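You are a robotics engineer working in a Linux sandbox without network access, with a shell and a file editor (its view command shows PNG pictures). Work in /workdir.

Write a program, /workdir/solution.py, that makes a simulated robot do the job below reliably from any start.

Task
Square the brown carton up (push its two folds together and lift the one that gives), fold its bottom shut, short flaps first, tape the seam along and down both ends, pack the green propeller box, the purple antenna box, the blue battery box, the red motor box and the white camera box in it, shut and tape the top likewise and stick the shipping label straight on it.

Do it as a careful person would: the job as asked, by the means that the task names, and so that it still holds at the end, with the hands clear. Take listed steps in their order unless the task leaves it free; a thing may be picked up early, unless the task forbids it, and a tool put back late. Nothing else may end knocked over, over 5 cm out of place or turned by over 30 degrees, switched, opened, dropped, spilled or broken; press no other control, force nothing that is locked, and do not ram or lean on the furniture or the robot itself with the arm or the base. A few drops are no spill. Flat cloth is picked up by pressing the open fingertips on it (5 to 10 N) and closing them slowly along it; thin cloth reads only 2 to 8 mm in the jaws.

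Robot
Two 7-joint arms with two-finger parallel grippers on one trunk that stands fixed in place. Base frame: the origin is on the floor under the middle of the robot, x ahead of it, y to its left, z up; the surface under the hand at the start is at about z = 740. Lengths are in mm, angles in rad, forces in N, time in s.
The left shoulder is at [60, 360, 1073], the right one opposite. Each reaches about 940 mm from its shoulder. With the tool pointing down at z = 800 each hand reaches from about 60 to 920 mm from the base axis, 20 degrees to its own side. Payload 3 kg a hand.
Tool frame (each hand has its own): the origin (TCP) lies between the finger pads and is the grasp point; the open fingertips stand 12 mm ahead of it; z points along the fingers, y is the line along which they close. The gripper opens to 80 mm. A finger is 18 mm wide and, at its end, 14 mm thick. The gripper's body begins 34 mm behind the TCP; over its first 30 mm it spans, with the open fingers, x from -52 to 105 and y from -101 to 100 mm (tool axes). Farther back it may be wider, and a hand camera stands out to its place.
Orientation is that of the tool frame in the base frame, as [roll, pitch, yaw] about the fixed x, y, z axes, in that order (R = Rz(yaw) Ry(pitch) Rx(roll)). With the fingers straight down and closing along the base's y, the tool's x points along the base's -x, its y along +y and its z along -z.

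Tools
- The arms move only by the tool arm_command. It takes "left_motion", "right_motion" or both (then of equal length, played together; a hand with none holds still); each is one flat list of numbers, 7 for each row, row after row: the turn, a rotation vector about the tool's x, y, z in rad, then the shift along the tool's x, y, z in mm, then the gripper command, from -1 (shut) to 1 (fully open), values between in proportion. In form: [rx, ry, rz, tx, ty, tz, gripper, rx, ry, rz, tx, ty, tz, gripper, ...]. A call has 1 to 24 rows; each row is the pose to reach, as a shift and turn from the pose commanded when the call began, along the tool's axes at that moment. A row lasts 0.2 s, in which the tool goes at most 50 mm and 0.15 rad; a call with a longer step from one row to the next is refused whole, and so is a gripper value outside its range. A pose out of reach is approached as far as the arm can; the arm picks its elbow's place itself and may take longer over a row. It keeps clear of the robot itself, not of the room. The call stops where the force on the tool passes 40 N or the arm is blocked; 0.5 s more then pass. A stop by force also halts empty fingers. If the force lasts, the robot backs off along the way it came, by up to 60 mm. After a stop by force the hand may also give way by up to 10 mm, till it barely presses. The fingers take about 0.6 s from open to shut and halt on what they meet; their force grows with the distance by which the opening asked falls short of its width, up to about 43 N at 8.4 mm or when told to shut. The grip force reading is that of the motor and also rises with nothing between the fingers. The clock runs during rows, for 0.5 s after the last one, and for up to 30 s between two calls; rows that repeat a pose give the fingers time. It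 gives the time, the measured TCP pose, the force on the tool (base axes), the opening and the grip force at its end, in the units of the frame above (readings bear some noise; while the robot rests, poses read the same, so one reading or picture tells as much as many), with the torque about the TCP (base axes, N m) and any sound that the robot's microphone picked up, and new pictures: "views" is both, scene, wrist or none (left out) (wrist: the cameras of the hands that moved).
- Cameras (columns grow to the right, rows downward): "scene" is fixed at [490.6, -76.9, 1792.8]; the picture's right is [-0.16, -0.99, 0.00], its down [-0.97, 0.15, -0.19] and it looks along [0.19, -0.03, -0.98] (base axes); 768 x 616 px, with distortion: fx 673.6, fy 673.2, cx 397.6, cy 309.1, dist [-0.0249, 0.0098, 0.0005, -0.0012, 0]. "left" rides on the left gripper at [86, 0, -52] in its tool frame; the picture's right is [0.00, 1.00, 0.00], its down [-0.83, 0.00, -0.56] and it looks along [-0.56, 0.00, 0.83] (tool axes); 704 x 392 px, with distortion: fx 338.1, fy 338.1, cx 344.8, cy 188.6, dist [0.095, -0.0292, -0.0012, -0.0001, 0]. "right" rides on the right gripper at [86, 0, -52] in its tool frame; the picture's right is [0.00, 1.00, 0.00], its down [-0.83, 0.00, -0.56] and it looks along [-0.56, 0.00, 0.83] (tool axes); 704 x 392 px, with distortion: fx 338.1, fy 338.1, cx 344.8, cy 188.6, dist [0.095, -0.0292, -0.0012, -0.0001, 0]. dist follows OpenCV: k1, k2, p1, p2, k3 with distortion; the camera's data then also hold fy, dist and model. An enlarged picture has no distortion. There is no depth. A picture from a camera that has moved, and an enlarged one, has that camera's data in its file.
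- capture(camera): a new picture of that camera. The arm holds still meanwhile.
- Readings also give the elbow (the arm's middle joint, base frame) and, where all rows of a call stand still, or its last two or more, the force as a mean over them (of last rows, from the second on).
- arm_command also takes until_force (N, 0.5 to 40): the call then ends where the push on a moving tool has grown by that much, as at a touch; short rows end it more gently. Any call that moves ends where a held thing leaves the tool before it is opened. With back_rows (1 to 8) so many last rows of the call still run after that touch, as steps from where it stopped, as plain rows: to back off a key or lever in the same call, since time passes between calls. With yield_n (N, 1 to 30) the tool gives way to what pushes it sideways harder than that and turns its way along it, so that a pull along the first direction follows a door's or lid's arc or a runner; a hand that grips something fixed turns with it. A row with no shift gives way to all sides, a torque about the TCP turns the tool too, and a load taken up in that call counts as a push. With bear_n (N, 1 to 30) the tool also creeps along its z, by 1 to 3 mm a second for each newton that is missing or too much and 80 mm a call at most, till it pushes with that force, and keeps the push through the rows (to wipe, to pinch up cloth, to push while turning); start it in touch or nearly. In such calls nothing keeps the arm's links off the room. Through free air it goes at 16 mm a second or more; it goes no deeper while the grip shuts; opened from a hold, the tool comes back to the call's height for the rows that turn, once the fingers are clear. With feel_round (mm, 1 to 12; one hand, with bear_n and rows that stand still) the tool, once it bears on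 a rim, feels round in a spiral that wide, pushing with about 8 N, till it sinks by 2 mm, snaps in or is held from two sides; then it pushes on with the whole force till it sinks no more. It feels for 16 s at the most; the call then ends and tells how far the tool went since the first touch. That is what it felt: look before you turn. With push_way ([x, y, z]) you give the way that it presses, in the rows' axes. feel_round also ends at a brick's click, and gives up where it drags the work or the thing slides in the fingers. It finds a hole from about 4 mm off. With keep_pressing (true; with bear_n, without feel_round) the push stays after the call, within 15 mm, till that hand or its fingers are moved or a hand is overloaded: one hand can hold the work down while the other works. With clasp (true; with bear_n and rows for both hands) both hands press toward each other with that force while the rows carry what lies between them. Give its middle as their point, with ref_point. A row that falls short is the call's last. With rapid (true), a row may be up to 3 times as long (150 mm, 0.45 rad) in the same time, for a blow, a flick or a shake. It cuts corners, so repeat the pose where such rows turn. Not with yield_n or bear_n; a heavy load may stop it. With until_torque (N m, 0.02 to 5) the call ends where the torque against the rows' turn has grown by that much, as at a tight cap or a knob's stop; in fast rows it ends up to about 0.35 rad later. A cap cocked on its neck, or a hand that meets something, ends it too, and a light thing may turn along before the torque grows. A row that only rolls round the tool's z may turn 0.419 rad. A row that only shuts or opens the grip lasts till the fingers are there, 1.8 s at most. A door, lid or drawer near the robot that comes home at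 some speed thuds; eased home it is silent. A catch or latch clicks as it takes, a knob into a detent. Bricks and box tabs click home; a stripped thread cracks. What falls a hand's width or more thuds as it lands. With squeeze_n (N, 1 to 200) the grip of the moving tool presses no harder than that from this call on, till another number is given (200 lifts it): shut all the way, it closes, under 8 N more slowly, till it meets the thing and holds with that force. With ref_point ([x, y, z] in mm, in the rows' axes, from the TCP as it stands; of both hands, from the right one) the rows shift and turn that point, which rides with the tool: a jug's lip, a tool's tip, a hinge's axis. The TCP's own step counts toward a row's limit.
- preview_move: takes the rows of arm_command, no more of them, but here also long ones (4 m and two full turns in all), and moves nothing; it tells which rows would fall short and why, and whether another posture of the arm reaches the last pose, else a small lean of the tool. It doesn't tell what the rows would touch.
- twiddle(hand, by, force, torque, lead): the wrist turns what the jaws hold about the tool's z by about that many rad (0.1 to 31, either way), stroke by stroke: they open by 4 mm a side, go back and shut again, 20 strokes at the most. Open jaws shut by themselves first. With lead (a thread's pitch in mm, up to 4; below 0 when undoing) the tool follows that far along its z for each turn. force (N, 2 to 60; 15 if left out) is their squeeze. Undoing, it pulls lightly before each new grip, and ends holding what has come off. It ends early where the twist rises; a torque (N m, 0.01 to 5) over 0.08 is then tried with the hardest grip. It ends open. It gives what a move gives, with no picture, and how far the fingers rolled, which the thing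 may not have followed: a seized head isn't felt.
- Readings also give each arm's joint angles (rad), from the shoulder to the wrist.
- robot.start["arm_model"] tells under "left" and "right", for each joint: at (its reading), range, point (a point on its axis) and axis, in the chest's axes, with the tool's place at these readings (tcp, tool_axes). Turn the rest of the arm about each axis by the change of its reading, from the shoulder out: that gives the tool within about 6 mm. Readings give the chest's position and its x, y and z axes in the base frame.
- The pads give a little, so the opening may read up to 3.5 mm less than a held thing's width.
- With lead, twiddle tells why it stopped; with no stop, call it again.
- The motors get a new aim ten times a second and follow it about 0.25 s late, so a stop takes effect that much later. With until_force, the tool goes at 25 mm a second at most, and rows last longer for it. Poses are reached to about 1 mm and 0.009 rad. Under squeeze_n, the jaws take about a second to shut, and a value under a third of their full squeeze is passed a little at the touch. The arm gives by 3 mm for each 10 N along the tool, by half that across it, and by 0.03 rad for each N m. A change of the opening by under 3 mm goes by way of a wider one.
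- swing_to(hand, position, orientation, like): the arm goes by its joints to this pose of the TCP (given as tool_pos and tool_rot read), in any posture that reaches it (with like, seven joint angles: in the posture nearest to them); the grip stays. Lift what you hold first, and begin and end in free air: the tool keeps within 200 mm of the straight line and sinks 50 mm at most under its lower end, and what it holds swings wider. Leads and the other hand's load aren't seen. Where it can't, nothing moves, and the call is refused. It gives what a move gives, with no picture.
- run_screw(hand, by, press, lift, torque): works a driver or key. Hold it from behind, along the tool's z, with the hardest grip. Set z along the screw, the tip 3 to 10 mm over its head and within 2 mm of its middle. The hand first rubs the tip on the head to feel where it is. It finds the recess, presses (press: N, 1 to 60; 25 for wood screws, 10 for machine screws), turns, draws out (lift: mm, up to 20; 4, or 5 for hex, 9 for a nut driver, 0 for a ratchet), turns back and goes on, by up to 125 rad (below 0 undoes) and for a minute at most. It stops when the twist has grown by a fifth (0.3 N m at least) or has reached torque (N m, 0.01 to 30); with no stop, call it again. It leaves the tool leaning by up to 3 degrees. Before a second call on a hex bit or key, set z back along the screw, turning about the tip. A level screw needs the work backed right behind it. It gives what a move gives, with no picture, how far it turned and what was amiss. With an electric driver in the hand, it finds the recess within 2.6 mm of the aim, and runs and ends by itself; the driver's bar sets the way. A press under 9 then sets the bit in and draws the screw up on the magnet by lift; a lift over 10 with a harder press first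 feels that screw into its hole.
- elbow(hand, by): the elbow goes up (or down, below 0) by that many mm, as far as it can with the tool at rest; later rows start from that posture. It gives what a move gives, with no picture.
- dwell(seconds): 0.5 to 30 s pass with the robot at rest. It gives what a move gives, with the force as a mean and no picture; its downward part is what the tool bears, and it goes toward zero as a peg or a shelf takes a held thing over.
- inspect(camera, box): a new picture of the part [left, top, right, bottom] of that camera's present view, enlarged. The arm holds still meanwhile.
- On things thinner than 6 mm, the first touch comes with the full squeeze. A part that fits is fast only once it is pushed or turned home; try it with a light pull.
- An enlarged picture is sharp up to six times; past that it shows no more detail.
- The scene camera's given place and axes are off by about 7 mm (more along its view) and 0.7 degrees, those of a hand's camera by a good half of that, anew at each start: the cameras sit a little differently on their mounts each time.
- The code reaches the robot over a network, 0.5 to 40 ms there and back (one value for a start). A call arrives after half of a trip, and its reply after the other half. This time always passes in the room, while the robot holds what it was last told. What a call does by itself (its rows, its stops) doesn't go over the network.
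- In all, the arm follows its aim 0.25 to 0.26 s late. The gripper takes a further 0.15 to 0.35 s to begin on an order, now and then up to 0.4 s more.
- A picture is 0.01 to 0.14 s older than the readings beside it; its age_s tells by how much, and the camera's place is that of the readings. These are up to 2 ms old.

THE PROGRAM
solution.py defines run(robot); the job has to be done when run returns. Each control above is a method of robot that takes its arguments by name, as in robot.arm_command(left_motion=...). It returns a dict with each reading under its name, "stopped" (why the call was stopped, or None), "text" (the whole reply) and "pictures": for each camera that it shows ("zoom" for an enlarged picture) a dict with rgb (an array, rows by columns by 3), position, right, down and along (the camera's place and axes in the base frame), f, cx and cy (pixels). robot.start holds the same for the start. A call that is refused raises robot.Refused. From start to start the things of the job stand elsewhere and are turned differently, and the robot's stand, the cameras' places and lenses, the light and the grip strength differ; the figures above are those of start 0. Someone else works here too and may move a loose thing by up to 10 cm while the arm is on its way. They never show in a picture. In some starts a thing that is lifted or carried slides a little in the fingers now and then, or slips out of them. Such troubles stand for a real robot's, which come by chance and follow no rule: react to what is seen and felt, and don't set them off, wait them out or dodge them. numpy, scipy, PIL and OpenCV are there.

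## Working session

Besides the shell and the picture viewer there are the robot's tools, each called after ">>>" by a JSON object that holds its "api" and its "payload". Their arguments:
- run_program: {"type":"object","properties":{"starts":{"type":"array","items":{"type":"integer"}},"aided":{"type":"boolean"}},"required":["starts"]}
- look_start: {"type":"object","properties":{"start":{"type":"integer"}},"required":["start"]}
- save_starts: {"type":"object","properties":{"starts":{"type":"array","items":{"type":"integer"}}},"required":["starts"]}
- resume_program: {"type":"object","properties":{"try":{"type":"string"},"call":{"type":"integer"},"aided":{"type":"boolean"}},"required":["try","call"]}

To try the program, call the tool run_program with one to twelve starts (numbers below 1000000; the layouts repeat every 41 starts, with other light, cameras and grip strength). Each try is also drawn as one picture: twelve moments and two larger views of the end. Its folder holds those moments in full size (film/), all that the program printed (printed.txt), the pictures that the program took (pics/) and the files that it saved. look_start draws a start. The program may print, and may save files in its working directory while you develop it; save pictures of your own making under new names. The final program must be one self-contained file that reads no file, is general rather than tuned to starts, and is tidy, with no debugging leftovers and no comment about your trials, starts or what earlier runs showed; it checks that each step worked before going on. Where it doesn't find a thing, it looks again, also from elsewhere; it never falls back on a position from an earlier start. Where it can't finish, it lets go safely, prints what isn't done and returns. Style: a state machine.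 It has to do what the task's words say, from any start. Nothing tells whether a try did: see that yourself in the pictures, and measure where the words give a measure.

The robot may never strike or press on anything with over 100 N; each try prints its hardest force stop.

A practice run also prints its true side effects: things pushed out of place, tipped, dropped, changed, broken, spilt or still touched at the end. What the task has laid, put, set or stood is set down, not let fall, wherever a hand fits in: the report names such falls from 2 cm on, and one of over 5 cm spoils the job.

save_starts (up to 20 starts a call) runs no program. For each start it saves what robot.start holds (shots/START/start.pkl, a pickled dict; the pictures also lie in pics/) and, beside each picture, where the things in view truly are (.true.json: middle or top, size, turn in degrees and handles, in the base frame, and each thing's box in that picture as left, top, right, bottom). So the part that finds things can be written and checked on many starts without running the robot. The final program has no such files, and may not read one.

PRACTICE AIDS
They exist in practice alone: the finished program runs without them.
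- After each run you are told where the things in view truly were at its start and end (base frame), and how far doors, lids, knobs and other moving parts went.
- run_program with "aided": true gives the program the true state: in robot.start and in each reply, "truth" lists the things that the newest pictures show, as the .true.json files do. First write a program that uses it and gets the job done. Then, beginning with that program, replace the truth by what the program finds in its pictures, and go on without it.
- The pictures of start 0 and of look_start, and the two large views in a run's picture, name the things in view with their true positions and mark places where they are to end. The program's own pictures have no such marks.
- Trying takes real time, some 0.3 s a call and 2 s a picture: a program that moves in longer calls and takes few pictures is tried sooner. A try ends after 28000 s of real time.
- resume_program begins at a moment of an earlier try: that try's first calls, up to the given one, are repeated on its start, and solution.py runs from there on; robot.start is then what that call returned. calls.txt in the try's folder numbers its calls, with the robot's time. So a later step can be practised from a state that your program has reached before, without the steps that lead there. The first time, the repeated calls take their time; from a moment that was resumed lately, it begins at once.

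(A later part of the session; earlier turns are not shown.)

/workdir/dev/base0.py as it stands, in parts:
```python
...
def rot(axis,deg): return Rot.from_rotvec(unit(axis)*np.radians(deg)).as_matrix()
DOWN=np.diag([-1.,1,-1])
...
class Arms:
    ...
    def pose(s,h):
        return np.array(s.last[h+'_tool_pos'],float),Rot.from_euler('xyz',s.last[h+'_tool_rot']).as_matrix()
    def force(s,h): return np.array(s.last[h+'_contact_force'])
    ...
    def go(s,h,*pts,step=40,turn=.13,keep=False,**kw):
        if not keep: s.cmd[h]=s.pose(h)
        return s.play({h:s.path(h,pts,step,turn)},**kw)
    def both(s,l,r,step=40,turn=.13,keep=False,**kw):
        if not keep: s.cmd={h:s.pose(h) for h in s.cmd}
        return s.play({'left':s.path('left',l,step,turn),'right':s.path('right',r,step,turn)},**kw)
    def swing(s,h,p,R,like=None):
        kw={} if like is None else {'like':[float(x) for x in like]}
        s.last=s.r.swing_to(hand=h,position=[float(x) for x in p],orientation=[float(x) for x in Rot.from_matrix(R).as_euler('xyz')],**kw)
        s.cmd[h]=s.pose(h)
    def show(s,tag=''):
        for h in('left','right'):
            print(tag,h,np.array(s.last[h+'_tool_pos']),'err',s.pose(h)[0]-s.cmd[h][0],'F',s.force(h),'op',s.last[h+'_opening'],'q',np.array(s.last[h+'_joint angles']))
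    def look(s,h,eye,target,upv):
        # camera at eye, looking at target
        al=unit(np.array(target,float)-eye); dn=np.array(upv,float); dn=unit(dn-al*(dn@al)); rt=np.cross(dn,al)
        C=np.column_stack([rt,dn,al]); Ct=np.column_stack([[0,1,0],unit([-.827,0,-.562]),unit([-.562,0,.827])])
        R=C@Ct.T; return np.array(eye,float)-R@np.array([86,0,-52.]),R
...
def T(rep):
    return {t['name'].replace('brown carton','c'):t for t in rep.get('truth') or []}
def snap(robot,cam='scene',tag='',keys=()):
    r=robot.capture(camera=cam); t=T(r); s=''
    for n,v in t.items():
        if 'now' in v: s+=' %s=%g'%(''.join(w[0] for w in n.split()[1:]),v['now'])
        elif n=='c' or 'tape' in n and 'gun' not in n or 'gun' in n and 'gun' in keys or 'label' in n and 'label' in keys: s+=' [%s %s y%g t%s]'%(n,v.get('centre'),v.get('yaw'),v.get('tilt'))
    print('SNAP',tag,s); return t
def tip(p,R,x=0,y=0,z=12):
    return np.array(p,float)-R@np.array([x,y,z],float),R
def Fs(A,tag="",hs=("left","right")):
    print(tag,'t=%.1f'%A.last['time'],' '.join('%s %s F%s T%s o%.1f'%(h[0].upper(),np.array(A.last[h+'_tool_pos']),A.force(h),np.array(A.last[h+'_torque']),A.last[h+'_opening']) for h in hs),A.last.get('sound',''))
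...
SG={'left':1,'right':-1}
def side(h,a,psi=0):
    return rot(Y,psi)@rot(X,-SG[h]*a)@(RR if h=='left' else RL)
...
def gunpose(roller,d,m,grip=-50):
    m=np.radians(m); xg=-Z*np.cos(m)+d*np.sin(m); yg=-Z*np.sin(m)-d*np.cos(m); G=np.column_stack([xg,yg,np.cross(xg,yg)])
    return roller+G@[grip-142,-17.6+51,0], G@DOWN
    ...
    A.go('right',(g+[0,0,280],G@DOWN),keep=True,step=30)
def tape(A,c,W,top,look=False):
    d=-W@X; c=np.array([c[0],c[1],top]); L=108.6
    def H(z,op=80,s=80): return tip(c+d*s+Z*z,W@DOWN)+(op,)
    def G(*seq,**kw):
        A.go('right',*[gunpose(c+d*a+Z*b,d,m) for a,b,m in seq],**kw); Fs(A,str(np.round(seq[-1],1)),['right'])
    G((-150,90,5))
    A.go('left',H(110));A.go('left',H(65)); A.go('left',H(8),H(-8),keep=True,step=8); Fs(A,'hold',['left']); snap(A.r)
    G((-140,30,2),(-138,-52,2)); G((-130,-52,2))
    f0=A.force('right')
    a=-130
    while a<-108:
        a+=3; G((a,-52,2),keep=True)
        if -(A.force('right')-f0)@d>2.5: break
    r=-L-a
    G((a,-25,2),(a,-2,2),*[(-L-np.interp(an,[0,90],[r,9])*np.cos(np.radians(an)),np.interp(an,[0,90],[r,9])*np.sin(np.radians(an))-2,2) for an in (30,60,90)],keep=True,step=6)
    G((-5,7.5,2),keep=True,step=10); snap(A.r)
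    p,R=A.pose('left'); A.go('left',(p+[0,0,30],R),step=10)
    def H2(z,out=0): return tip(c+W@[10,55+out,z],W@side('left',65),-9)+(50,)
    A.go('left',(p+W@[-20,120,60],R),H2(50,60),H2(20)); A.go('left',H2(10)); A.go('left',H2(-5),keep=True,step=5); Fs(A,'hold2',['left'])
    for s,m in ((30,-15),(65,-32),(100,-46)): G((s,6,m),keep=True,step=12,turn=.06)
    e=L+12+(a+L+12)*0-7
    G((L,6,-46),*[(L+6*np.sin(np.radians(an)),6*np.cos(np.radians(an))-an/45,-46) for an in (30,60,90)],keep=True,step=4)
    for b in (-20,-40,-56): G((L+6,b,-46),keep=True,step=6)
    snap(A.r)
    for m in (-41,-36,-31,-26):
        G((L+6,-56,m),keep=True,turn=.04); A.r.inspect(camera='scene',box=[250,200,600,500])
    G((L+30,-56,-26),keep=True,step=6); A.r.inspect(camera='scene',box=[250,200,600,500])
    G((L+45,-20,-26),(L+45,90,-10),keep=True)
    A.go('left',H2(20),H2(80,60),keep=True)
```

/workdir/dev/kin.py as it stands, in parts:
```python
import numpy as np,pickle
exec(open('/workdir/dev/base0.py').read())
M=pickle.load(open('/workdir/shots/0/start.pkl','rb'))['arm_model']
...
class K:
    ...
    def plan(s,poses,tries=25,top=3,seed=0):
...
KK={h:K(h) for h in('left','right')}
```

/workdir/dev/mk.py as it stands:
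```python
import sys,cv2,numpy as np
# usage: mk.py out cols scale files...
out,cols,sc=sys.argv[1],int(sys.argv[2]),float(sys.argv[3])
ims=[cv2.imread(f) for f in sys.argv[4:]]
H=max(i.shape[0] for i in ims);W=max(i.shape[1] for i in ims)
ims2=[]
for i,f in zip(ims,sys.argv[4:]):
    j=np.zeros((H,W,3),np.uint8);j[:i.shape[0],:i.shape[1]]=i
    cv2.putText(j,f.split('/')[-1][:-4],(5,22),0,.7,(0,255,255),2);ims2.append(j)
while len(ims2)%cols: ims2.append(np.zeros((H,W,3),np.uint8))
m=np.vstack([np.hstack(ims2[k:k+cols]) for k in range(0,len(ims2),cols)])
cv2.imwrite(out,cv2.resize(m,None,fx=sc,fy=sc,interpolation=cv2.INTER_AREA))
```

View /workdir/dev/v.png

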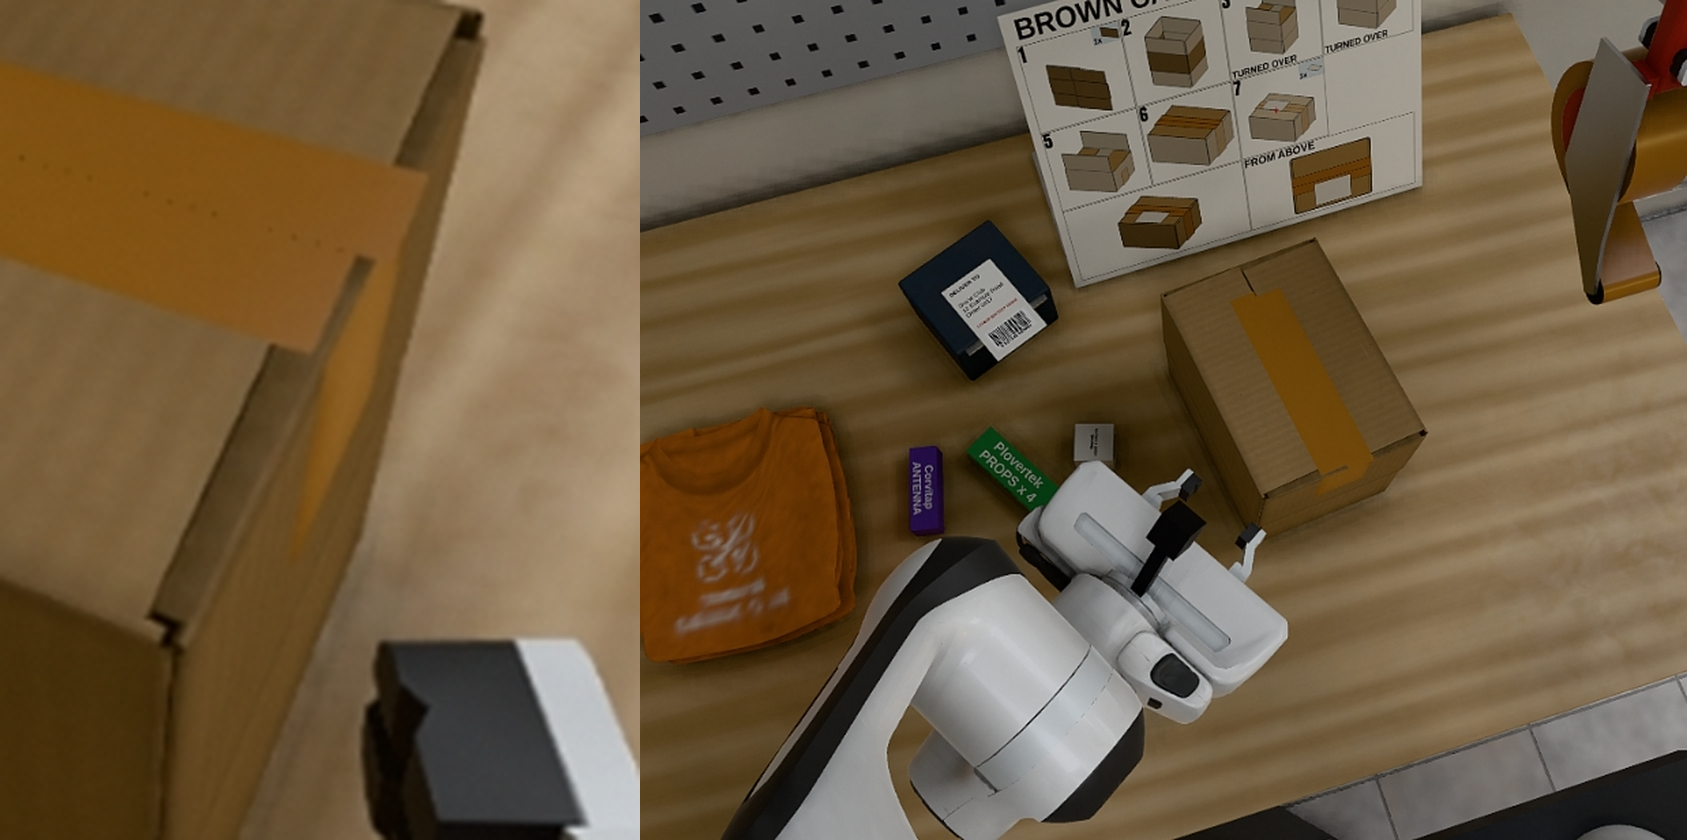

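```bash
cd /workdir; python3 - <<'EOF'
s=open('dev/base0.py').read()
s=s[:s.index('def tape(A')]
s+='''
def centre(t):
    v=t['c']; W=rot(Z,v['yaw']); c=np.array(t['c inside']['top'],float); c[2]=0
    w=[t[k]['now'] for k in ('c left wall','c right wall') if k in t]; k=w[0] if w else 180-t['c back wall']['now']
    c+=W@X*76.8*np.cos(np.radians(k))*(1 if v['centre'][2]>830 else -1)
    return c,rot(Z,(v['yaw']+90)%180-90)
def tape(A,c,W,top,held=False):
    d=-W@X; c=np.array([c[0],c[1],top]); L=108.6
    def H(z,op=80,s=80): return tip(c+d*s+Z*z,W@DOWN)+(op,)
    st={'f0':np.array([0,0,-4.4])}
    def G(*seq,**kw):
        A.go('right',*[gunpose(c+d*a+Z*b,d,m) for a,b,m in seq+(seq[-1],)*3],**kw)
        p,R=A.pose('right'); r=p+R@[-192,-33.4,0]-c; F=A.force('right')-st['f0']
        print(np.round(seq[-1],1),'roller %.1f %.1f N %.1f up %.1f o %.1f'%(r@d,r[2],F@d,F[2],A.last['right_opening']),A.last.get('sound') or '')
        return F@d,F[2]
    if not held:
        G((-150,90,5))
        A.go('left',H(110));A.go('left',H(65)); A.go('left',H(8),H(-9),keep=True,step=8); Fs(A,'hold',['left']); snap(A.r)
    G((-140,30,2),(-136,-58,2)); G((-128,-58,2)); st['f0']=A.force('right')
    a=-128
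    while a<-104:
        a+=3
        if G((a,-58,2),keep=True)[0]<-3: break
    G((a,-12,2),keep=True,step=6)
    ds=a+L+5; b=9
    G((a,0,2),(a+3,8,2),(-L+ds+7,b,2),keep=True,step=5)
    def bear(s,m,b,want,k):
        for i in range(5):
            f=G((s+ds,b,m),keep=True,step=12,turn=.06)[1]
            b-=np.clip((want-f)/k,-2.5,2.5)
            if f>want*.55: break
        return b
    for s in (-101,-70,-38,-5): b=bear(s,2,b,9,2.5)
    p,R=A.pose('left'); A.go('left',(p+[0,0,30],R),step=10)
    def H2(z,out=0): return tip(c+W@[10,55+out,z],W@side('left',65),-9)+(50,)
    A.go('left',(p+W@[-20,120,60],R),H2(50,60),H2(20)); A.go('left',H2(10)); A.go('left',H2(-10),keep=True,step=5); Fs(A,'hold2',['left'])
    for s,m in ((25,-14),(50,-28),(76,-40),(102,-50)): b=bear(s,m,b,np.interp(m,[-50,0],[6,9]),2)
    G((L+ds+6,b+1,-50),(L+ds+18,b,-50),(L+ds+18,b-24,-50),keep=True,step=4)
    e=14
    while e>0:
        e-=2
        if G((L+ds+e,b-24,-50),keep=True,step=4)[0]>2.5: break
    for z in (-38,-52,-66):
        n,u=G((L+ds+e,b+z,-50),keep=True,step=6); e-=np.clip((4-n)/1.2,-2,2)
    for m in (-43,-36,-29): G((L+ds+e+2,b-66,m),keep=True,turn=.04)
    G((L+ds+35,b-66,-29),keep=True,step=6)
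    A.go('left',H2(20),H2(80,60),keep=True); A.r.capture(camera='left')
    A.go('left',A.look('left',c+[-120,230,40],c+[-120,0,-20],-Z)); A.r.capture(camera='left')
    A.go('left',H2(120,160))
    G((L+45,-20,-26),(L+45,90,-10),keep=True)
def putgun(A,gc,yaw):
    G=rot(Z,yaw); g=np.array([*gc,769.])+G@[-50,-17.6,0]
    A.go('right',(g+[-60,60,340],None),(g+[0,0,280],G@DOWN),(g+[0,0,30],G@DOWN)); A.go('right',(g+[0,0,10],G@DOWN)); Fs(A,'gun',['right'])
    A.go('right',(g-[0,0,5],G@DOWN),keep=True,step=2,until_force=5); Fs(A,'gun down',['right'])
    A.go('right',*[(None,None,60)]*4,(g+[0,0,200],G@DOWN,60))
def flippose(h,c,gap,W,psi,op=60):
    a=np.interp(abs(psi),[0,180],[68,122])
    return tip(c+W@Y*SG[h]*(78.6+gap+9*abs(np.cos(np.radians(a)))),W@side(h,a,psi))+(op,)
def flip(A,c0,W0,c1,W1,sg):
    c0=np.array([c0[0],c0[1],851.]); c1=np.array([c1[0],c1[1],808.])
    def to(seq,**kw): A.both([flippose('left',*q) for q in seq],[flippose('right',*q) for q in seq],**kw)
    for h in ('left','right'): A.swing(h,*flippose(h,c0+Z*150,70,W0,sg*180)[:2],like=LIKE[h])
    to([(c0+Z*60,40,W0,sg*180),(c0,30,W0,sg*180)]); to([(c0,18,W0,sg*180)]); A.show()
    to([(c0,-4,W0,sg*180)],step=6,keep=True); Fs(A,'clasp')
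    sl=Slerp([0,1],Rot.from_matrix([W0,W1])); u0=np.r_[c0[:2],925]; u1=np.r_[c1[:2],925]
    to([(u0,-4,W0,sg*180)]+[(u0+(u1-u0)*t,-4,sl(t).as_matrix(),sg*180*(1-t)) for t in np.linspace(0,1,12)[1:]],keep=True,step=25); Fs(A,'air'); snap(A.r)
    to([(c1+Z*10,-4,W1,0)],keep=True,step=25); to([(c1,-4,W1,0)],keep=True,step=4); Fs(A,'down')
    to([(c1,20,W1,0),(c1+Z*200,50,W1,0)],keep=True,step=20)
def flappose(h,c,W,hz,th,r,a,inner,off=0,op=6):
    s=SG[h]; t=np.radians(th); e=np.array([0,s*np.sin(t),np.cos(t)]); n=np.array([0,s*np.cos(t),-np.sin(t)])*(-1 if inner else 1)
    R=side(h,a)
    return tip(np.array([c[0],c[1],hz])+W@(Y*s*76.8+e*r+n*(1.8+9*abs(R[:,0]@n)+off)),W@R)+(op,)
def openlongs(A,c,W,far=150):
    def to(seq,**kw):
        A.both([flappose('left',c,W,844,*q) for q in seq],[flappose('right',c,W,844,*q) for q in seq],**kw); Fs(A,str(seq[-1][:2])); return snap(A.r)
    to([(0,150,45,1,12,40),(0,95,45,1,12,40)]); to([(0,68,45,1,12,40)])
    to([(t,np.interp(t,[0,45,90],[68,62,54]),45,1,0,40) for t in range(0,91,10)],keep=True,step=15)
    to([(t,54,45,1,0,40) for t in range(100,far+1,10)],keep=True,step=15)
    to([(t,54,45,1,0,40) for t in range(far,50,-15)]+[(40,150,45,1,0,40)],keep=True)
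'''
open('dev/base0.py','w').write(s)
EOF
cat > dev/k8.py <<'EOF'
exec(open('/workdir/dev/kin.py').read())
W0=rot(Z,8)
for c0,c1 in (((595,-200),(510,-190)),((595,-260),(500,-230))):
 for sg in (1,-1):
  for h in ('left','right'):
    c0=np.r_[c0[:2],851];c1=np.r_[c1[:2],808];u0=np.r_[c0[:2],925]; u1=np.r_[c1[:2],925]
    P=[flippose(h,c0,0,W0,sg*180)]+[flippose(h,u0+(u1-u0)*t,0,rot(Z,8*(1-t)),sg*180*(1-t)) for t in np.linspace(0,1,12)]+[flippose(h,c1,0,np.eye(3),0)]
    print(c0,sg,h); KK[h].plan(P,tries=12,top=2)
EOF
python3 dev/k8.py | sed 's/  */ /g'
```

```text
[ 595 -200 851] 1 left
 none
[ 595 -200 851] 1 right
 none
[ 595 -200 851] -1 left
 margin 0.86 elbowz 1232 wristz 967 [ 0.21 0.72 0.51 1.83 1.64 0.43 -2.43] -> [-0.07 0.72 0.67 2. 1.83 1. -1.07] -> [-0.05 0.86 0.74 1.98 1.7 0.54 0.34]
 margin 0.44 elbowz 1211 wristz 953 [-1.66 -0.98 2.15 1.91 2.22 1.19 -2.13] -> [-1.89 -0.77 2.36 2.07 2.38 1.65 -0.75] -> [-1.77 -0.89 2.35 2.06 2.28 1.38 0.68]
[ 595 -200 851] -1 right
 margin 0.66 elbowz 1255 wristz 968 [ 0.55 0.75 -0.8 1.95 1.38 1.64 -2.65] -> [ 0.36 0.7 -0.7 2.06 1.48 2.1 -1.02] -> [ 0.52 0.69 -0.73 2.28 1.52 1.64 0.27]
 margin 0.64 elbowz 1281 wristz 967 [-0.17 0.56 0.03 1.98 1.01 1.25 -2.53] -> [-0.24 0.56 -0.04 2.07 1.24 1.77 -0.96] -> [-0.1 0.53 -0.1 2.29 1.29 1.31 0.32]
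[ 595 -260 851] 1 left
 none
[ 595 -260 851] 1 right
 none
[ 595 -260 851] -1 left
 margin 0.74 elbowz 1237 wristz 966 [ 0.55 0.75 0.23 1.68 1.74 0.49 -2.33] -> [ 0.21 0.69 0.46 1.92 1.97 1.05 -1.04] -> [0.16 0.82 0.6 1.92 1.83 0.6 0.35]
 margin 0.62 elbowz 1243 wristz 963 [ 1.09 0.79 -0.44 1.71 1.99 0.8 -2.21] -> [ 0.69 0.63 -0.08 1.94 2.16 1.28 -0.93] -> [0.59 0.7 0.12 1.94 1.99 0.86 0.45]
[ 595 -260 851] -1 right
 margin 0.66 elbowz 1262 wristz 969 [ 0.2 0.66 -0.51 1.9 1.16 1.54 -2.65] -> [ 0.09 0.66 -0.51 2.02 1.32 2.04 -1.02] -> [ 0.29 0.63 -0.59 2.27 1.37 1.57 0.25]
 margin 0.64 elbowz 1237 wristz 963 [-1.1 0.88 0.93 1.99 0.3 1.01 -2.16] -> [-1.04 0.73 0.72 2.07 0.86 1.49 -0.79] -> [-0.86 0.61 0.56 2.32 0.94 1.05 0.44]
```

```bash
cd /workdir; sed -i "s/\*(1 if v\['centre'\]\[2\]>830 else -1)/*(-1 if v['centre'][2]>830 else 1)/" dev/base0.py; cat >> dev/base0.py <<'EOF'
LIKE={'left':[.21,.6,.51,1.83,1.64,.43,-2.43],'right':[-.17,.5,.03,1.98,1.01,1.25,-2.53]}
EOF
cat > dev/e13.py <<'EOF'
def run(robot):
    A=Arms(robot); A.grip['right']=-1; A.grip['left']=1
    c,W=centre(snap(robot)); print(c)
    tape(A,c,W,919,held=True)
    putgun(A,(625,-505),19)
    c,W=centre(snap(robot,keys=['gun']))
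    A.go('right',A.look('right',c+[190,-120,1060],c+[100,0,890],-Z)); robot.capture(camera='right')
    A.go('right',(c+[50,-250,1100],DOWN))
    flip(A,c,W,(510,-190),np.eye(3),-1)
    c,W=centre(snap(robot)); print(c)
    openlongs(A,c,W)
EOF
cat dev/base0.py dev/e13.py > solution.py
```

```text
(no output)
```

>>> {"api": "resume_program", "payload": {"try": "runs/028_start21", "call": 112, "aided": true}}

```text
start 21: the program ran to its end; ended at 338 s after 74 calls; force stops 0; side effects: none; picture: runs/031_start21/film.png
truly, at the start (base frame, mm): brown carton middle [638.0, -160.0, 742.0], turned -90.0 degrees; green propeller box middle [617.0, 77.0, 752.0], turned 122.0 degrees; brown carton inside top [593.0, -160.0, 818.0], turned -90.0 degrees; purple antenna box middle [625.0, 169.0, 753.0], turned 80.0 degrees; blue battery box middle [382.0, 27.0, 756.0], turned -137.0 degrees; red motor box middle [518.0, 18.0, 757.0], turned -85.0 degrees; white camera box middle [620.0, -10.0, 756.0], turned -17.0 degrees; shipping label middle [775.0, 52.0, 815.0], turned -67.0 degrees; brown carton back wall middle [639.0, -310.0, 751.0], turned to 178.0 degrees (shut 90.0, open 0.0); brown carton back bottom flap middle [550.0, -310.0, 751.0], turned to 0.0 degrees (shut 90.0, open 0.0); brown carton back top flap middle [728.0, -309.0, 751.0], turned to 0.0 degrees (shut 90.0, open 0.0); folded orange t-shirt middle [635.0, 353.0, 792.0], turned -90.0 degrees; brown carton front bottom flap middle [549.0, -160.0, 742.0], turned to 0.0 degrees (shut 90.0, open 0.0); brown carton left wall middle [638.0, -130.0, 748.0], turned to 2.0 degrees (shut 90.0, open 0.0); red tape gun middle [625.0, -505.0, 769.0], turned 19.0 degrees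; brown carton left bottom flap middle [553.0, -130.0, 748.0], turned to 0.0 degrees (shut 90.0, open 0.0)
truly, at the end (base frame, mm): brown carton middle [509.0, -112.0, 792.0], turned 1.0 degrees; brown carton inside top [510.0, -189.0, 748.0], turned 1.0 degrees; blue battery box middle [382.0, 27.0, 756.0], turned -137.0 degrees; red motor box middle [518.0, 18.0, 757.0], turned -85.0 degrees; white camera box middle [620.0, -10.0, 756.0], turned -17.0 degrees; shipping label middle [775.0, 52.0, 815.0], turned -67.0 degrees; brown carton back top flap middle [518.0, -302.0, 853.0], turned to -74.8 degrees (shut 90.0, open 0.0); brown carton front top flap middle [508.0, -75.0, 852.0], turned to -77.1 degrees (shut 90.0, open 0.0); brown carton back wall middle [518.0, -265.0, 792.0], turned to 92.4 degrees (shut 90.0, open 0.0); brown carton right top flap middle [620.0, -186.0, 877.0], turned to -0.0 degrees (shut 90.0, open 0.0); brown carton left top flap middle [406.0, -191.0, 877.0], turned to 0.0 degrees (shut 90.0, open 0.0); brown carton front bottom flap middle [509.0, -150.0, 742.0], turned to 90.3 degrees (shut 90.0, open 0.0); brown carton back bottom flap middle [517.0, -227.0, 742.0], turned to 90.1 degrees (shut 90.0, open 0.0); brown carton right wall middle [620.0, -187.0, 792.0], turned to 87.6 degrees (shut 90.0, open 0.0); brown carton left wall middle [406.0, -191.0, 792.0], turned to 87.6 degrees (shut 90.0, open 0.0); red tape gun middle [623.0, -504.0, 769.0], turned 19.0 degrees
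truly, parts that move: brown carton back wall turns from 90 (shut) to 0 (open) degrees: 178 at the start, 90.3 to 178 on the way, 92.4 at the end; brown carton back bottom flap turns from 90 (shut) to 0 (open) degrees: 0 at the start, 0 to 90.4 on the way, 90.1 at the end; brown carton back top flap turns from 90 (shut) to 0 (open) degrees: 0 at the start, -144 to 1.2 on the way, -74.8 at the end; brown carton front bottom flap turns from 90 (shut) to 0 (open) degrees: 0 at the start, -0.2 to 90.4 on the way, 90.3 at the end; brown carton left wall turns from 90 (shut) to 0 (open) degrees: 2 at the start, 2 to 89.7 on the way, 87.6 at the end; brown carton left bottom flap turns from 90 (shut) to 0 (open) degrees: 0 at the start, 0 to 90.7 on the way, 90 at the end; brown carton right bottom flap turns from 90 (shut) to 0 (open) degrees: 94 at the start, 90.3 to 94 on the way, 90.3 at the end; brown carton right wall turns from 90 (shut) to 0 (open) degrees: 89.7 at the start, 87.4 to 89.7 on the way, 87.6 at the end
, -1.441] left_contact_force: [0.8, 0.0, -0.3] left_torque: [0.05, 0.01, 0.04] left_opening: 49.6 left_grasp_force: 0.0 l
 left [583.7 -87.5 857. ] err [ 0.04  0.59 -0.36] F [-0.1  1.  -0.4] op 59.6 q [ 0.22  0.68  0.46  1.87  1.67  0.47 -2.44]
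 right [ 614.1 -309.6  857.2] err [-0.61 -0.59 -0.16] F [-0.2 -1.   0.6] op 59.6 q [-0.33  0.58  0.18  1.96  0.92  1.22 -2.49]
clasp t=314.0 L [ 585.  -106.4  859.8] F[-0.6  6.4 -0.3] T[ 0.02  0.   -0.05] o59.7 R [ 612.7 -291.5  857.2] F[ 1.1 -6.1  0.2] T[0.   0.02 0.11] o59.8 
air t=322.3 L [511.4 -96.5 931.4] F[ 0.7  8.5 -0.3] T[-0.05  0.03  0.01] o59.7 R [ 511.6 -282.8  930.7] F[-2.1 -8.9 -0.9] T[ 0.03 -0.03  0.32] o60.5 
SNAP   [c [513.0, -113.0, 911.0] y0 t91] bw=92.4 btf=1.2 ftf=1.1 fbf=90.3 bbf=90.2 lbf=90 rbf=90.5 lw=87.6 rw=87.6 ltf=0 rtf=-0
down t=325.0 L [509.8 -97.3 815.8] F[3.  7.3 0.3] T[-0.07  0.03  0.08] o59.7 R [ 510.3 -283.9  813.7] F[-1.4 -6.2  3.1] T[0.1  0.12 0.21] o60.0 
SNAP   [c [510.0, -113.0, 792.0] y1 t90] ftf=1.1 btf=1.2 ltf=0 rtf=-0 bw=92.4 lw=87.6 rw=87.6 fbf=90.3 bbf=90.1 lbf=90
[ 514.22 -189.94    0.  ]
(0, 95) t=330.0 L [ 513.5 -125.1  949.4] F[-0.8  0.   0.2] T[0.02 0.   0.03] o39.7 R [ 516.4 -252.9  945.3] F[-0.9  0.7  0.8] T[-0.02  0.   -0.07] o40.0 
SNAP   [c [510.0, -113.0, 792.0] y1 t90] btf=1.2 ftf=1.1 rtf=-0 ltf=0 bw=92.4 rw=87.6 lw=87.6 bbf=90.1 fbf=90.3 rbf=90.4 lbf=90
(0, 68) t=330.8 L [ 513.6 -124.2  921.1] F[-1.5  1.   7.4] T[ 0.1  -0.11  0.  ] o39.4 R [ 513.6 -254.7  921.1] F[-2.8  1.6  5.4] T[-0.05  0.17 -0.06] o40.3 
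SNAP   [c [510.0, -113.0, 792.0] y1 t90] btf=-0.6 ftf=-0.3 bw=92.4 ltf=0 rtf=-0 lw=87.6 rw=87.6 bbf=90.1 fbf=90.3 rbf=90.3 lbf=90
(90, np.float64(54.0)) t=333.4 L [508.8 -48.5 860.2] F[-0.4  0.2  4.5] T[ 0.02  0.01 -0.02] o39.4 R [ 514.5 -329.8  862.5] F[-1.4  0.1  3.8] T[ 0.01 -0.01  0.04] o39.7 
SNAP   [c [508.0, -112.0, 792.0] y1 t90] ftf=-89.4 btf=-87.4 bw=92.4 fbf=90.3 bbf=90.1 ltf=0 rtf=-0 lw=87.6 rw=87.6 lbf=90
(150, 54) t=335.2 L [509.7 -71.7 807.9] F[0.8 2.9 4.5] T[-0.09  0.03 -0.01] o39.4 R [ 513.1 -308.7  809.7] F[ 0.2 -4.4  2.2] T[ 0.01 -0.03 -0.01] o39.7 
SNAP   [c [508.0, -112.0, 792.0] y1 t90] ftf=-148.1 btf=-144 bw=92.4 fbf=90.3 bbf=90.1 lbf=90 rbf=90.3 lw=87.6 rw=87.6 ltf=0
(40, 150) t=337.8 L [512.6 -15.8 974.6] F[ 0.7 -0.5 -0.2] T[-0.04  0.05 -0.02] o39.7 R [ 516.3 -362.4  975.5] F[ 0.5  0.1 -0.1] T[0.03 0.   0.05] o39.7 
SNAP   [c [509.0, -112.0, 792.0] y1 t90] btf=-74.8 ftf=-77.1 bw=92.4 rtf=-0 ltf=0 fbf=90.3 bbf=90.1 rw=87.6 lw=87.6
```

```bash
cd /workdir; head -48 runs/031_start21/printed.txt | cut -c1-130; python3 dev/mk.py dev/v.png 2 .8 $(ls runs/031_start21/pics/*left.png | tail -2) $(ls runs/031_start21/pics/*right.png | tail -1) $(ls runs/031_start21/pics/*scene.png | tail -1)
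```

```text
SNAP   [c [584.0, -124.0, 866.0] y-172 t90] rbf=93.8 rw=87.6 bbf=88.1 fbf=89.8 bw=92.4 lbf=89.7 rtf=-0
[ 598.18 -199.55    0.  ]
[-136  -58    2] roller -130.5 -60.3 N -0.9 up 0.1 o 22.1 
[-128  -58    2] roller -128.7 -57.1 N -0.1 up 0.1 o 22.1 
[-125  -58    2] roller -125.8 -55.6 N 0.6 up 0.0 o 22.1 
[-122  -58    2] roller -123.5 -54.7 N -0.5 up -1.0 o 22.1 
[-119  -58    2] roller -119.7 -54.4 N -0.6 up 1.0 o 22.1 
[-116  -58    2] roller -117.5 -54.5 N -0.5 up 0.1 o 22.1 
[-113  -58    2] roller -114.7 -54.7 N 0.4 up 0.3 o 22.1 
[-110  -58    2] roller -114.7 -55.1 N -1.4 up 0.6 o 22.1 
[-107  -58    2] roller -113.8 -55.3 N -3.8 up -0.7 o 22.1 
[-107  -12    2] roller -113.5 -9.1 N -3.3 up 0.3 o 22.1 
[-95.   9.   2.] roller -96.2 12.0 N 0.4 up -0.5 o 22.1 
[-94.4   9.    2. ] roller -95.1 11.4 N -0.2 up -0.5 o 22.1 
[-94.4   6.5   2. ] roller -95.1 10.0 N -0.1 up 0.6 o 22.1 
[-94.4   4.    2. ] roller -95.8 9.2 N -1.2 up 7.1 o 22.1 
[-63.4   3.2   2. ] roller -65.4 9.4 N -1.4 up 9.7 o 22.1 
[-31.4   3.5   2. ] roller -33.1 9.6 N -0.6 up 7.7 o 22.1 
[1.6 3.  2. ] roller 0.1 9.2 N -1.9 up 13.6 o 22.1 
SHORT left 17 [ 1.54  0.97 -0.98  1.33  0.81  1.26  0.66] time: 237.7 left_tool_pos: [515.6, -212.0, 943.8] left_tool_rot: [-3.136
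hold2 t=244.5 L [ 600.1 -138.5  931.5] F[-1.3  1.3 18. ] T[-0.12  0.11 -0.03] o49.7 
[ 31.6   4.8 -14. ] roller 28.3 9.1 N -1.7 up 8.3 o 22.1 
[ 56.6   4.9 -28. ] roller 54.6 9.2 N 1.2 up 2.0 o 22.1 
[ 56.6   2.4 -28. ] roller 51.9 9.3 N 0.8 up 10.3 o 22.1 
[ 82.6   3.9 -40. ] roller 80.7 9.1 N -0.3 up 5.0 o 22.1 
[108.6   3.1 -50. ] roller 106.3 9.5 N -0.1 up 6.3 o 22.1 
[133.2 -20.8 -50. ] roller 132.2 -17.6 N -0.1 up -0.2 o 22.1 
[127.2 -20.8 -50. ] roller 127.5 -19.5 N 2.1 up 0.2 o 22.1 
[125.2 -20.8 -50. ] roller 126.8 -20.2 N 4.3 up 1.3 o 21.9 
[125.2 -34.8 -50. ] roller 126.7 -33.0 N 2.3 up 0.4 o 21.9 
[123.8 -48.8 -50. ] roller 126.4 -47.5 N 4.3 up 0.7 o 21.9 
[124.  -62.8 -50. ] roller 126.0 -62.8 N 4.6 up 1.6 o 22.2 
[126.5 -62.8 -43. ] roller 125.9 -59.3 N 3.1 up 0.4 o 22.2 
[126.5 -62.8 -36. ] roller 127.6 -60.4 N 6.7 up 3.5 o 22.3 
[126.5 -62.8 -29. ] roller 128.7 -58.3 N 8.8 up 8.2 o 23.0 
[150.2 -62.8 -29. ] roller 149.0 -59.5 N -0.1 up 0.0 o 22.1 
[153.6  90.  -10. ] roller 151.2 93.9 N -1.3 up 0.2 o 21.8 
gun t=291.6 R [ 583.9 -537.   780.6] F[-0.2 -0.4 -3.4] T[-0.2   0.26 -0.03] o21.8 
STOP stopped in row 8 (right hand): the force on the tool changed by as much as 
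gun down t=293.8 R [ 582.7 -536.1  769.2] F[ 0.6  0.8 -2.4] T[-0.22  0.18 -0.02] o21.8 
SNAP   [c [585.0, -123.0, 866.0] y-172 t90] [red tape gun [623.0, -504.0, 769.0] y19 t0] fbf=90.3 lbf=90.3 bw=92.4 rbf=93.7 bbf=90
SHORT right 110 [-0.28  1.25  0.38  0.42  0.17  2.24  0.46] time: 299.4 left_tool_pos: [577.0, 22.7, 1051.0] left_tool_rot: [-3.13
 left [583.7 -87.5 857. ] err [ 0.04  0.59 -0.36] F [-0.1  1.  -0.4] op 59.6 q [ 0.22  0.68  0.46  1.87  1.67  0.47 -2.44]
 right [ 614.1 -309.6  857.2] err [-0.61 -0.59 -0.16] F [-0.2 -1.   0.6] op 59.6 q [-0.33  0.58  0.18  1.96  0.92  1.22 -2.49]
clasp t=314.0 L [ 585.  -106.4  859.8] F[-0.6  6.4 -0.3] T[ 0.02  0.   -0.05] o59.7 R [ 612.7 -291.5  857.2] F[ 1.1 -6.1  0.2] T[0
air t=322.3 L [511.4 -96.5 931.4] F[ 0.7  8.5 -0.3] T[-0.05  0.03  0.01] o59.7 R [ 511.6 -282.8  930.7] F[-2.1 -8.9 -0.9] T[ 0.03 
SNAP   [c [513.0, -113.0, 911.0] y0 t91] bw=92.4 btf=1.2 ftf=1.1 fbf=90.3 bbf=90.2 lbf=90 rbf=90.5 lw=87.6 rw=87.6 ltf=0 rtf=-0
down t=325.0 L [509.8 -97.3 815.8] F[3.  7.3 0.3] T[-0.07  0.03  0.08] o59.7 R [ 510.3 -283.9  813.7] F[-1.4 -6.2  3.1] T[0.1  0.1
```

View /workdir/dev/v.png

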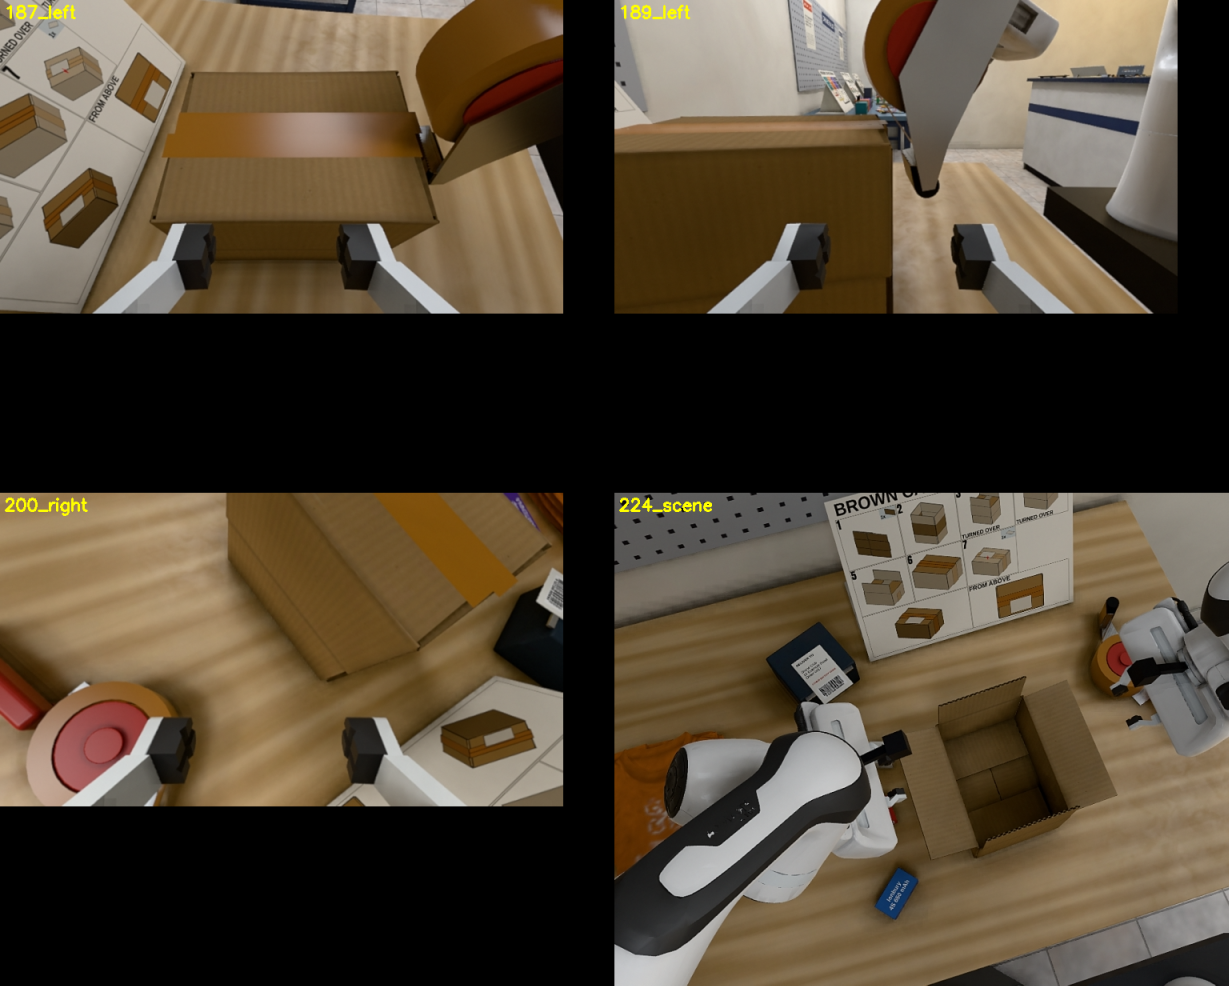

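```bash
cd /workdir; sed -i "s/\*(-1 if v\['centre'\]\[2\]>830 else 1)//" dev/base0.py; tail -1 runs/031_start21/calls.txt; cat >> dev/base0.py <<'EOF'
BOX={'green':(36,104,24),'purple':(28,88,26),'blue':(38,72,32),'red':(44,44,34),'white':(40,40,32)}
def packone(A,name,xy,yaw,c,W,px,py,e,beta):
    w,l,h=BOX[name]
    n=4 if w==l else 2
    az=min(((yaw+90+k*360/n+180)%360-180 for k in range(n)),key=abs)
    B=rot(Z,az); R=B@rot(Y,beta)@DOWN
    g=np.array([*xy,740+h])+B@[e,0,0]-Z*0
    g=g-Z*(11 if beta==0 else 12)-R[:,2]*12
    A.go('left',(np.r_[g[:2],1000],R,w+30),(g-R[:,2]*45,R,w+30)); A.go('left',(g-R[:,2]*20,R)); A.go('left',(g,R),step=10)
    A.go('left',*[(g,R,0)]*4,keep=True,squeeze_n=25)
    up=c+W@[px,py,1000]
    A.go('left',(np.r_[g[:2],1000],R),(up,W@DOWN),keep=True); A.go('left',(up,W@DOWN),(up,None),(up,None),(up,None)); Fs(A,name,['left'])
    A.go('left',(c+W@[px,py,900],W@DOWN),(c+W@[px,py,850],W@DOWN),step=25)
    A.go('left',(c+W@[px,py,811],W@DOWN),keep=True,step=5,until_force=5); Fs(A,'low',['left']); t=T(A.r.capture(camera='left')); print('   ',[(v['centre'],v.get('tilt')) for k,v in t.items() if name in k])
    A.go('left',*[(None,None,w+8)]*4); p,R=A.pose('left'); A.go('left',(p+Z*150,R),step=25); print(A.last.get('sound'))
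    t=snap(A.r,'left'); print('   ',[(k[:4],v['centre'],v.get('tilt')) for k,v in t.items() if ' box' in k])
def topshorts(A,c,W,hz=840,a=22):
    def P(h,i,z,roll=15):
        s=-SG[h]; R=rot(Y,roll*s)@side(h,a); y=40*np.sign(R[0,1])*-s
        return tip(np.r_[c[:2],hz]+W@np.array([s*(106.8-i),0,z]),W@R,-9,y)+(80,)
    def to(seq,**kw):
        A.both([P('left',*q) for q in seq],[P('right',*q) for q in seq],**kw); Fs(A,str(seq[-1])); return snap(A.r)
    to([(-60,140),(-35,45)]); A.show()
    to([(-25,45),(0,42),(20,32),(29,15),(29,0)],keep=True,step=12)
    to([(29,-12),(22,-26,10)],keep=True,step=8)
    to([(14,-27,6),(7,-27,3)],keep=True,step=5)
    to([(20,-25,10),(29,-10),(29,20),(20,100),(-60,140)],keep=True,step=15)
def raiselongs(A,c,W,hz=844):
    def to(seq,**kw):
        A.both([flappose('left',c,W,hz,*q) for q in seq],[flappose('right',c,W,hz,*q) for q in seq],**kw); Fs(A,str(seq[-1][:2])); return snap(A.r)
    to([(50,170,65,0),(100,105,65,0)]); to([(108,60,65,0)],step=15)
    to([(t,58,65,0) for t in range(100,39,-10)],keep=True,step=15)
    to([(t,np.interp(t,[-50,40],[45,58]),65,0) for t in range(30,-91,-10)],keep=True,step=15)
    to([(-70,45,65,0),(-45,45,65,0),(-20,45,65,0),(20,60,65,0),(45,130,65,0)],keep=True)
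EOF
cat > dev/e14.py <<'EOF'
def run(robot):
    A=Arms(robot)
    c,W=centre(snap(robot)); print(c)
    A.go('right',([420,-480,1080],DOWN,80)); A.go('left',([500,50,1080],DOWN,80))
    lab=np.array([775,52,815.])
    A.go('left',A.look('left',lab+[-110,110,70],lab+[-20,0,0],-Z)); robot.capture(camera='left')
    A.go('left',([500,50,1080],DOWN,80))
    packone(A,'green',(617,77),122,c,W,12,-26,38,18)
    packone(A,'purple',(625,169),80,c,W,12,26,30,22)
    packone(A,'red',(518,18),-85,c,W,48,-22,0,0)
    packone(A,'white',(620,-10),-17,c,W,46,24,0,0)
    packone(A,'blue',(382,27),-137,c,W,12,0,18,0)
    A.go('left',(c+[-50,100,1080],DOWN,80))
    c,W=centre(snap(robot)); print(c)
    topshorts(A,c,W)
    c,W=centre(snap(robot)); print(c)
    raiselongs(A,c,W)
EOF
cat dev/base0.py dev/e14.py > solution.py
```

```text
186 337.8 s capture
```

>>> {"api": "resume_program", "payload": {"try": "runs/031_start21", "call": 186, "aided": true}}

```text
start 21: the program crashed; ended at 455 s after 68 calls; force stops 1, the hardest at 40 N; side effects: order camera was dropped, not set down; green propeller box was let fall 3 cm into its place; purple antenna box was let fall 3 cm into its place; red motor box was let fall 2 cm into its place; white camera box was let fall 8 cm into its place; picture: runs/032_start21/film.png
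truly, at the start (base frame, mm): brown carton middle [638.0, -160.0, 742.0], turned -90.0 degrees; green propeller box middle [617.0, 77.0, 752.0], turned 122.0 degrees; brown carton inside top [593.0, -160.0, 818.0], turned -90.0 degrees; purple antenna box middle [625.0, 169.0, 753.0], turned 80.0 degrees; blue battery box middle [382.0, 27.0, 756.0], turned -137.0 degrees; red motor box middle [518.0, 18.0, 757.0], turned -85.0 degrees; white camera box middle [620.0, -10.0, 756.0], turned -17.0 degrees; shipping label middle [775.0, 52.0, 815.0], turned -67.0 degrees; brown carton back wall middle [639.0, -310.0, 751.0], turned to 178.0 degrees (shut 90.0, open 0.0); brown carton back bottom flap middle [550.0, -310.0, 751.0], turned to 0.0 degrees (shut 90.0, open 0.0); brown carton back top flap middle [728.0, -309.0, 751.0], turned to 0.0 degrees (shut 90.0, open 0.0); folded orange t-shirt middle [635.0, 353.0, 792.0], turned -90.0 degrees; brown carton front bottom flap middle [549.0, -160.0, 742.0], turned to 0.0 degrees (shut 90.0, open 0.0); brown carton left wall middle [638.0, -130.0, 748.0], turned to 2.0 degrees (shut 90.0, open 0.0); red tape gun middle [625.0, -505.0, 769.0], turned 19.0 degrees; brown carton left bottom flap middle [553.0, -130.0, 748.0], turned to 0.0 degrees (shut 90.0, open 0.0)
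truly, at the end (base frame, mm): brown carton middle [507.0, -130.0, 792.0], turned -9.0 degrees; green propeller box middle [476.0, -228.0, 759.0], turned 83.0 degrees; brown carton inside top [495.0, -206.0, 748.0], turned -9.0 degrees; purple antenna box middle [495.0, -175.0, 760.0], turned 82.0 degrees; blue battery box middle [510.0, -186.0, 793.0], turned -87.0 degrees; red motor box middle [564.0, -219.0, 764.0], turned -120.0 degrees; white camera box middle [575.0, -168.0, 767.0], turned 12.0 degrees; shipping label middle [775.0, 52.0, 815.0], turned -67.0 degrees; brown carton front top flap middle [512.0, -94.0, 853.0], turned to -75.0 degrees (shut 90.0, open 0.0); brown carton left top flap middle [392.0, -190.0, 877.0], turned to 0.0 degrees (shut 90.0, open 0.0); brown carton right top flap middle [603.0, -223.0, 877.0], turned to 0.2 degrees (shut 90.0, open 0.0); brown carton back top flap middle [484.0, -319.0, 855.0], turned to -73.1 degrees (shut 90.0, open 0.0); brown carton left wall middle [392.0, -190.0, 793.0], turned to 87.6 degrees (shut 90.0, open 0.0); brown carton right wall middle [603.0, -223.0, 793.0], turned to 87.6 degrees (shut 90.0, open 0.0); brown carton back wall middle [489.0, -283.0, 793.0], turned to 92.4 degrees (shut 90.0, open 0.0); brown carton front bottom flap middle [501.0, -168.0, 742.0], turned to 90.2 degrees (shut 90.0, open 0.0)
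truly, parts that move: brown carton back wall turns from 90 (shut) to 0 (open) degrees: 178 at the start, 92.4 to 178 on the way, 92.4 at the end; brown carton back bottom flap turns from 90 (shut) to 0 (open) degrees: 0 at the start, 0 to 90.4 on the way, 89.9 at the end; brown carton back top flap turns from 90 (shut) to 0 (open) degrees: 0 at the start, -89.6 to 0 on the way, -73.1 at the end; brown carton front bottom flap turns from 90 (shut) to 0 (open) degrees: 0 at the start, 0 to 90.4 on the way, 90.2 at the end; brown carton left wall turns from 90 (shut) to 0 (open) degrees: 2 at the start, 2 to 87.6 on the way, 87.6 at the end; brown carton left bottom flap turns from 90 (shut) to 0 (open) degrees: 0 at the start, 0 to 90.7 on the way, 89.9 at the end; brown carton right bottom flap turns from 90 (shut) to 0 (open) degrees: 93.8 at the start, 89.9 to 93.8 on the way, 89.9 at the end; brown carton right wall turns from 90 (shut) to 0 (open) degrees: 87.6 at the start, 87.6 to 87.6 on the way, 87.6 at the end
5 -213.7  813.7] F[-0.8 -1.3  1.9] T[-0.24  0.04 -0.05] o42.5 
    [([564.0, -214.0, 796.0], 0)]
None
SNAP   [c [509.0, -129.0, 792.0] y1 t90] rtf=-0 btf=-74.2 ftf=-74.9 rw=87.6 ltf=0 bw=92.4 rbf=89.9 bbf=90
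    [('gree', [495.0, -233.0, 759.0], 0), ('purp', [505.0, -177.0, 760.0], 0), ('blue', [382.0, 27.0, 756.0], 0), ('red ', [573.0, -215.0, 774.0], 35), ('whit', [620.0, -10.0, 756.0], 0)]
white t=425.6 L [ 558.9 -165.3 1000.7] F[-0.7  0.4 -0.4] T[ 0.   -0.01  0.  ] o39.5 
SHORT left 19 [ 0.39  0.88  0.58  1.41 -0.53  1.    1.1 ] time: 428.1 left_tool_pos: [559.8, -168.4, 869.0] left_tool_rot: [-3.14, 0.012, -3.122] left_contact_force: [-4.7, -1.1, 28.2] left_torque: [0.37, -0.22, 0.19] left_opening: 42.0 left_grasp_force: 25.
STOP stopped in row 2 (left hand): the force on the tool changed by as much as w
low t=429.1 L [ 560.4 -170.9  869.1] F[ 0.6 -2.2  4.3] T[0.09 0.05 0.03] o42.2 
    [([560.0, -169.0, 856.0], 14)]
None
SNAP   [c [507.0, -137.0, 792.0] y-11 t90] rtf=0.2 ftf=-74.9 ltf=0 rw=87.6 btf=-73.1 bw=92.4 rbf=89.9 lw=87.6
    [('gree', [474.0, -233.0, 759.0], 0), ('purp', [494.0, -181.0, 760.0], 0), ('blue', [382.0, 27.0, 756.0], 0), ('red ', [555.0, -227.0, 774.0], 33), ('whit', [574.0, -176.0, 767.0], 90)]
blue t=445.3 L [ 525.3 -189.3 1000.2] F[ 0.7  0.2 -1.7] T[ 0.03 -0.02 -0.01] o37.7 
STOP stopped in row 8 (left hand): the force on the tool changed by as much as w
low t=449.5 L [ 527.2 -187.7  820.6] F[-1.  -0.2 -0.4] T[ 0.   -0.02  0.01] o37.7 
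    [([510.0, -188.0, 804.0], 1)]
None
SNAP   [c [507.0, -130.0, 792.0] y-9 t90] rtf=0.2 ftf=-75 ltf=0 btf=-73.1 rw=87.6 bw=92.4 lw=87.6 rbf=89.9
    [('gree', [476.0, -228.0, 759.0], 0), ('purp', [495.0, -175.0, 760.0], 0), ('blue', [510.0, -186.0, 793.0], 6), ('red ', [564.0, -219.0, 764.0], 0), ('whit', [575.0, -168.0, 767.0], 90)]
SNAP   [c [507.0, -130.0, 792.0] y-9 t90] ftf=-75 ltf=0 rtf=0.2 btf=-73.1 lw=87.6 rw=87.6 bw=92.4 fbf=90.2 lbf=89.9
Traceback (most recent call last):
  File "solution.py", line 256, in run
    c,W=centre(snap(robot)); print(c)
        ~~~~~~^^^^^^^^^^^^^
  File "solution.py", line 131, in centre
    v=t['c']; W=rot(Z,v['yaw']); c=np.array(t['c inside']['top'],float); c[2]=0
                                            ~^^^^^^^^^^^^
KeyError: 'c inside'
```

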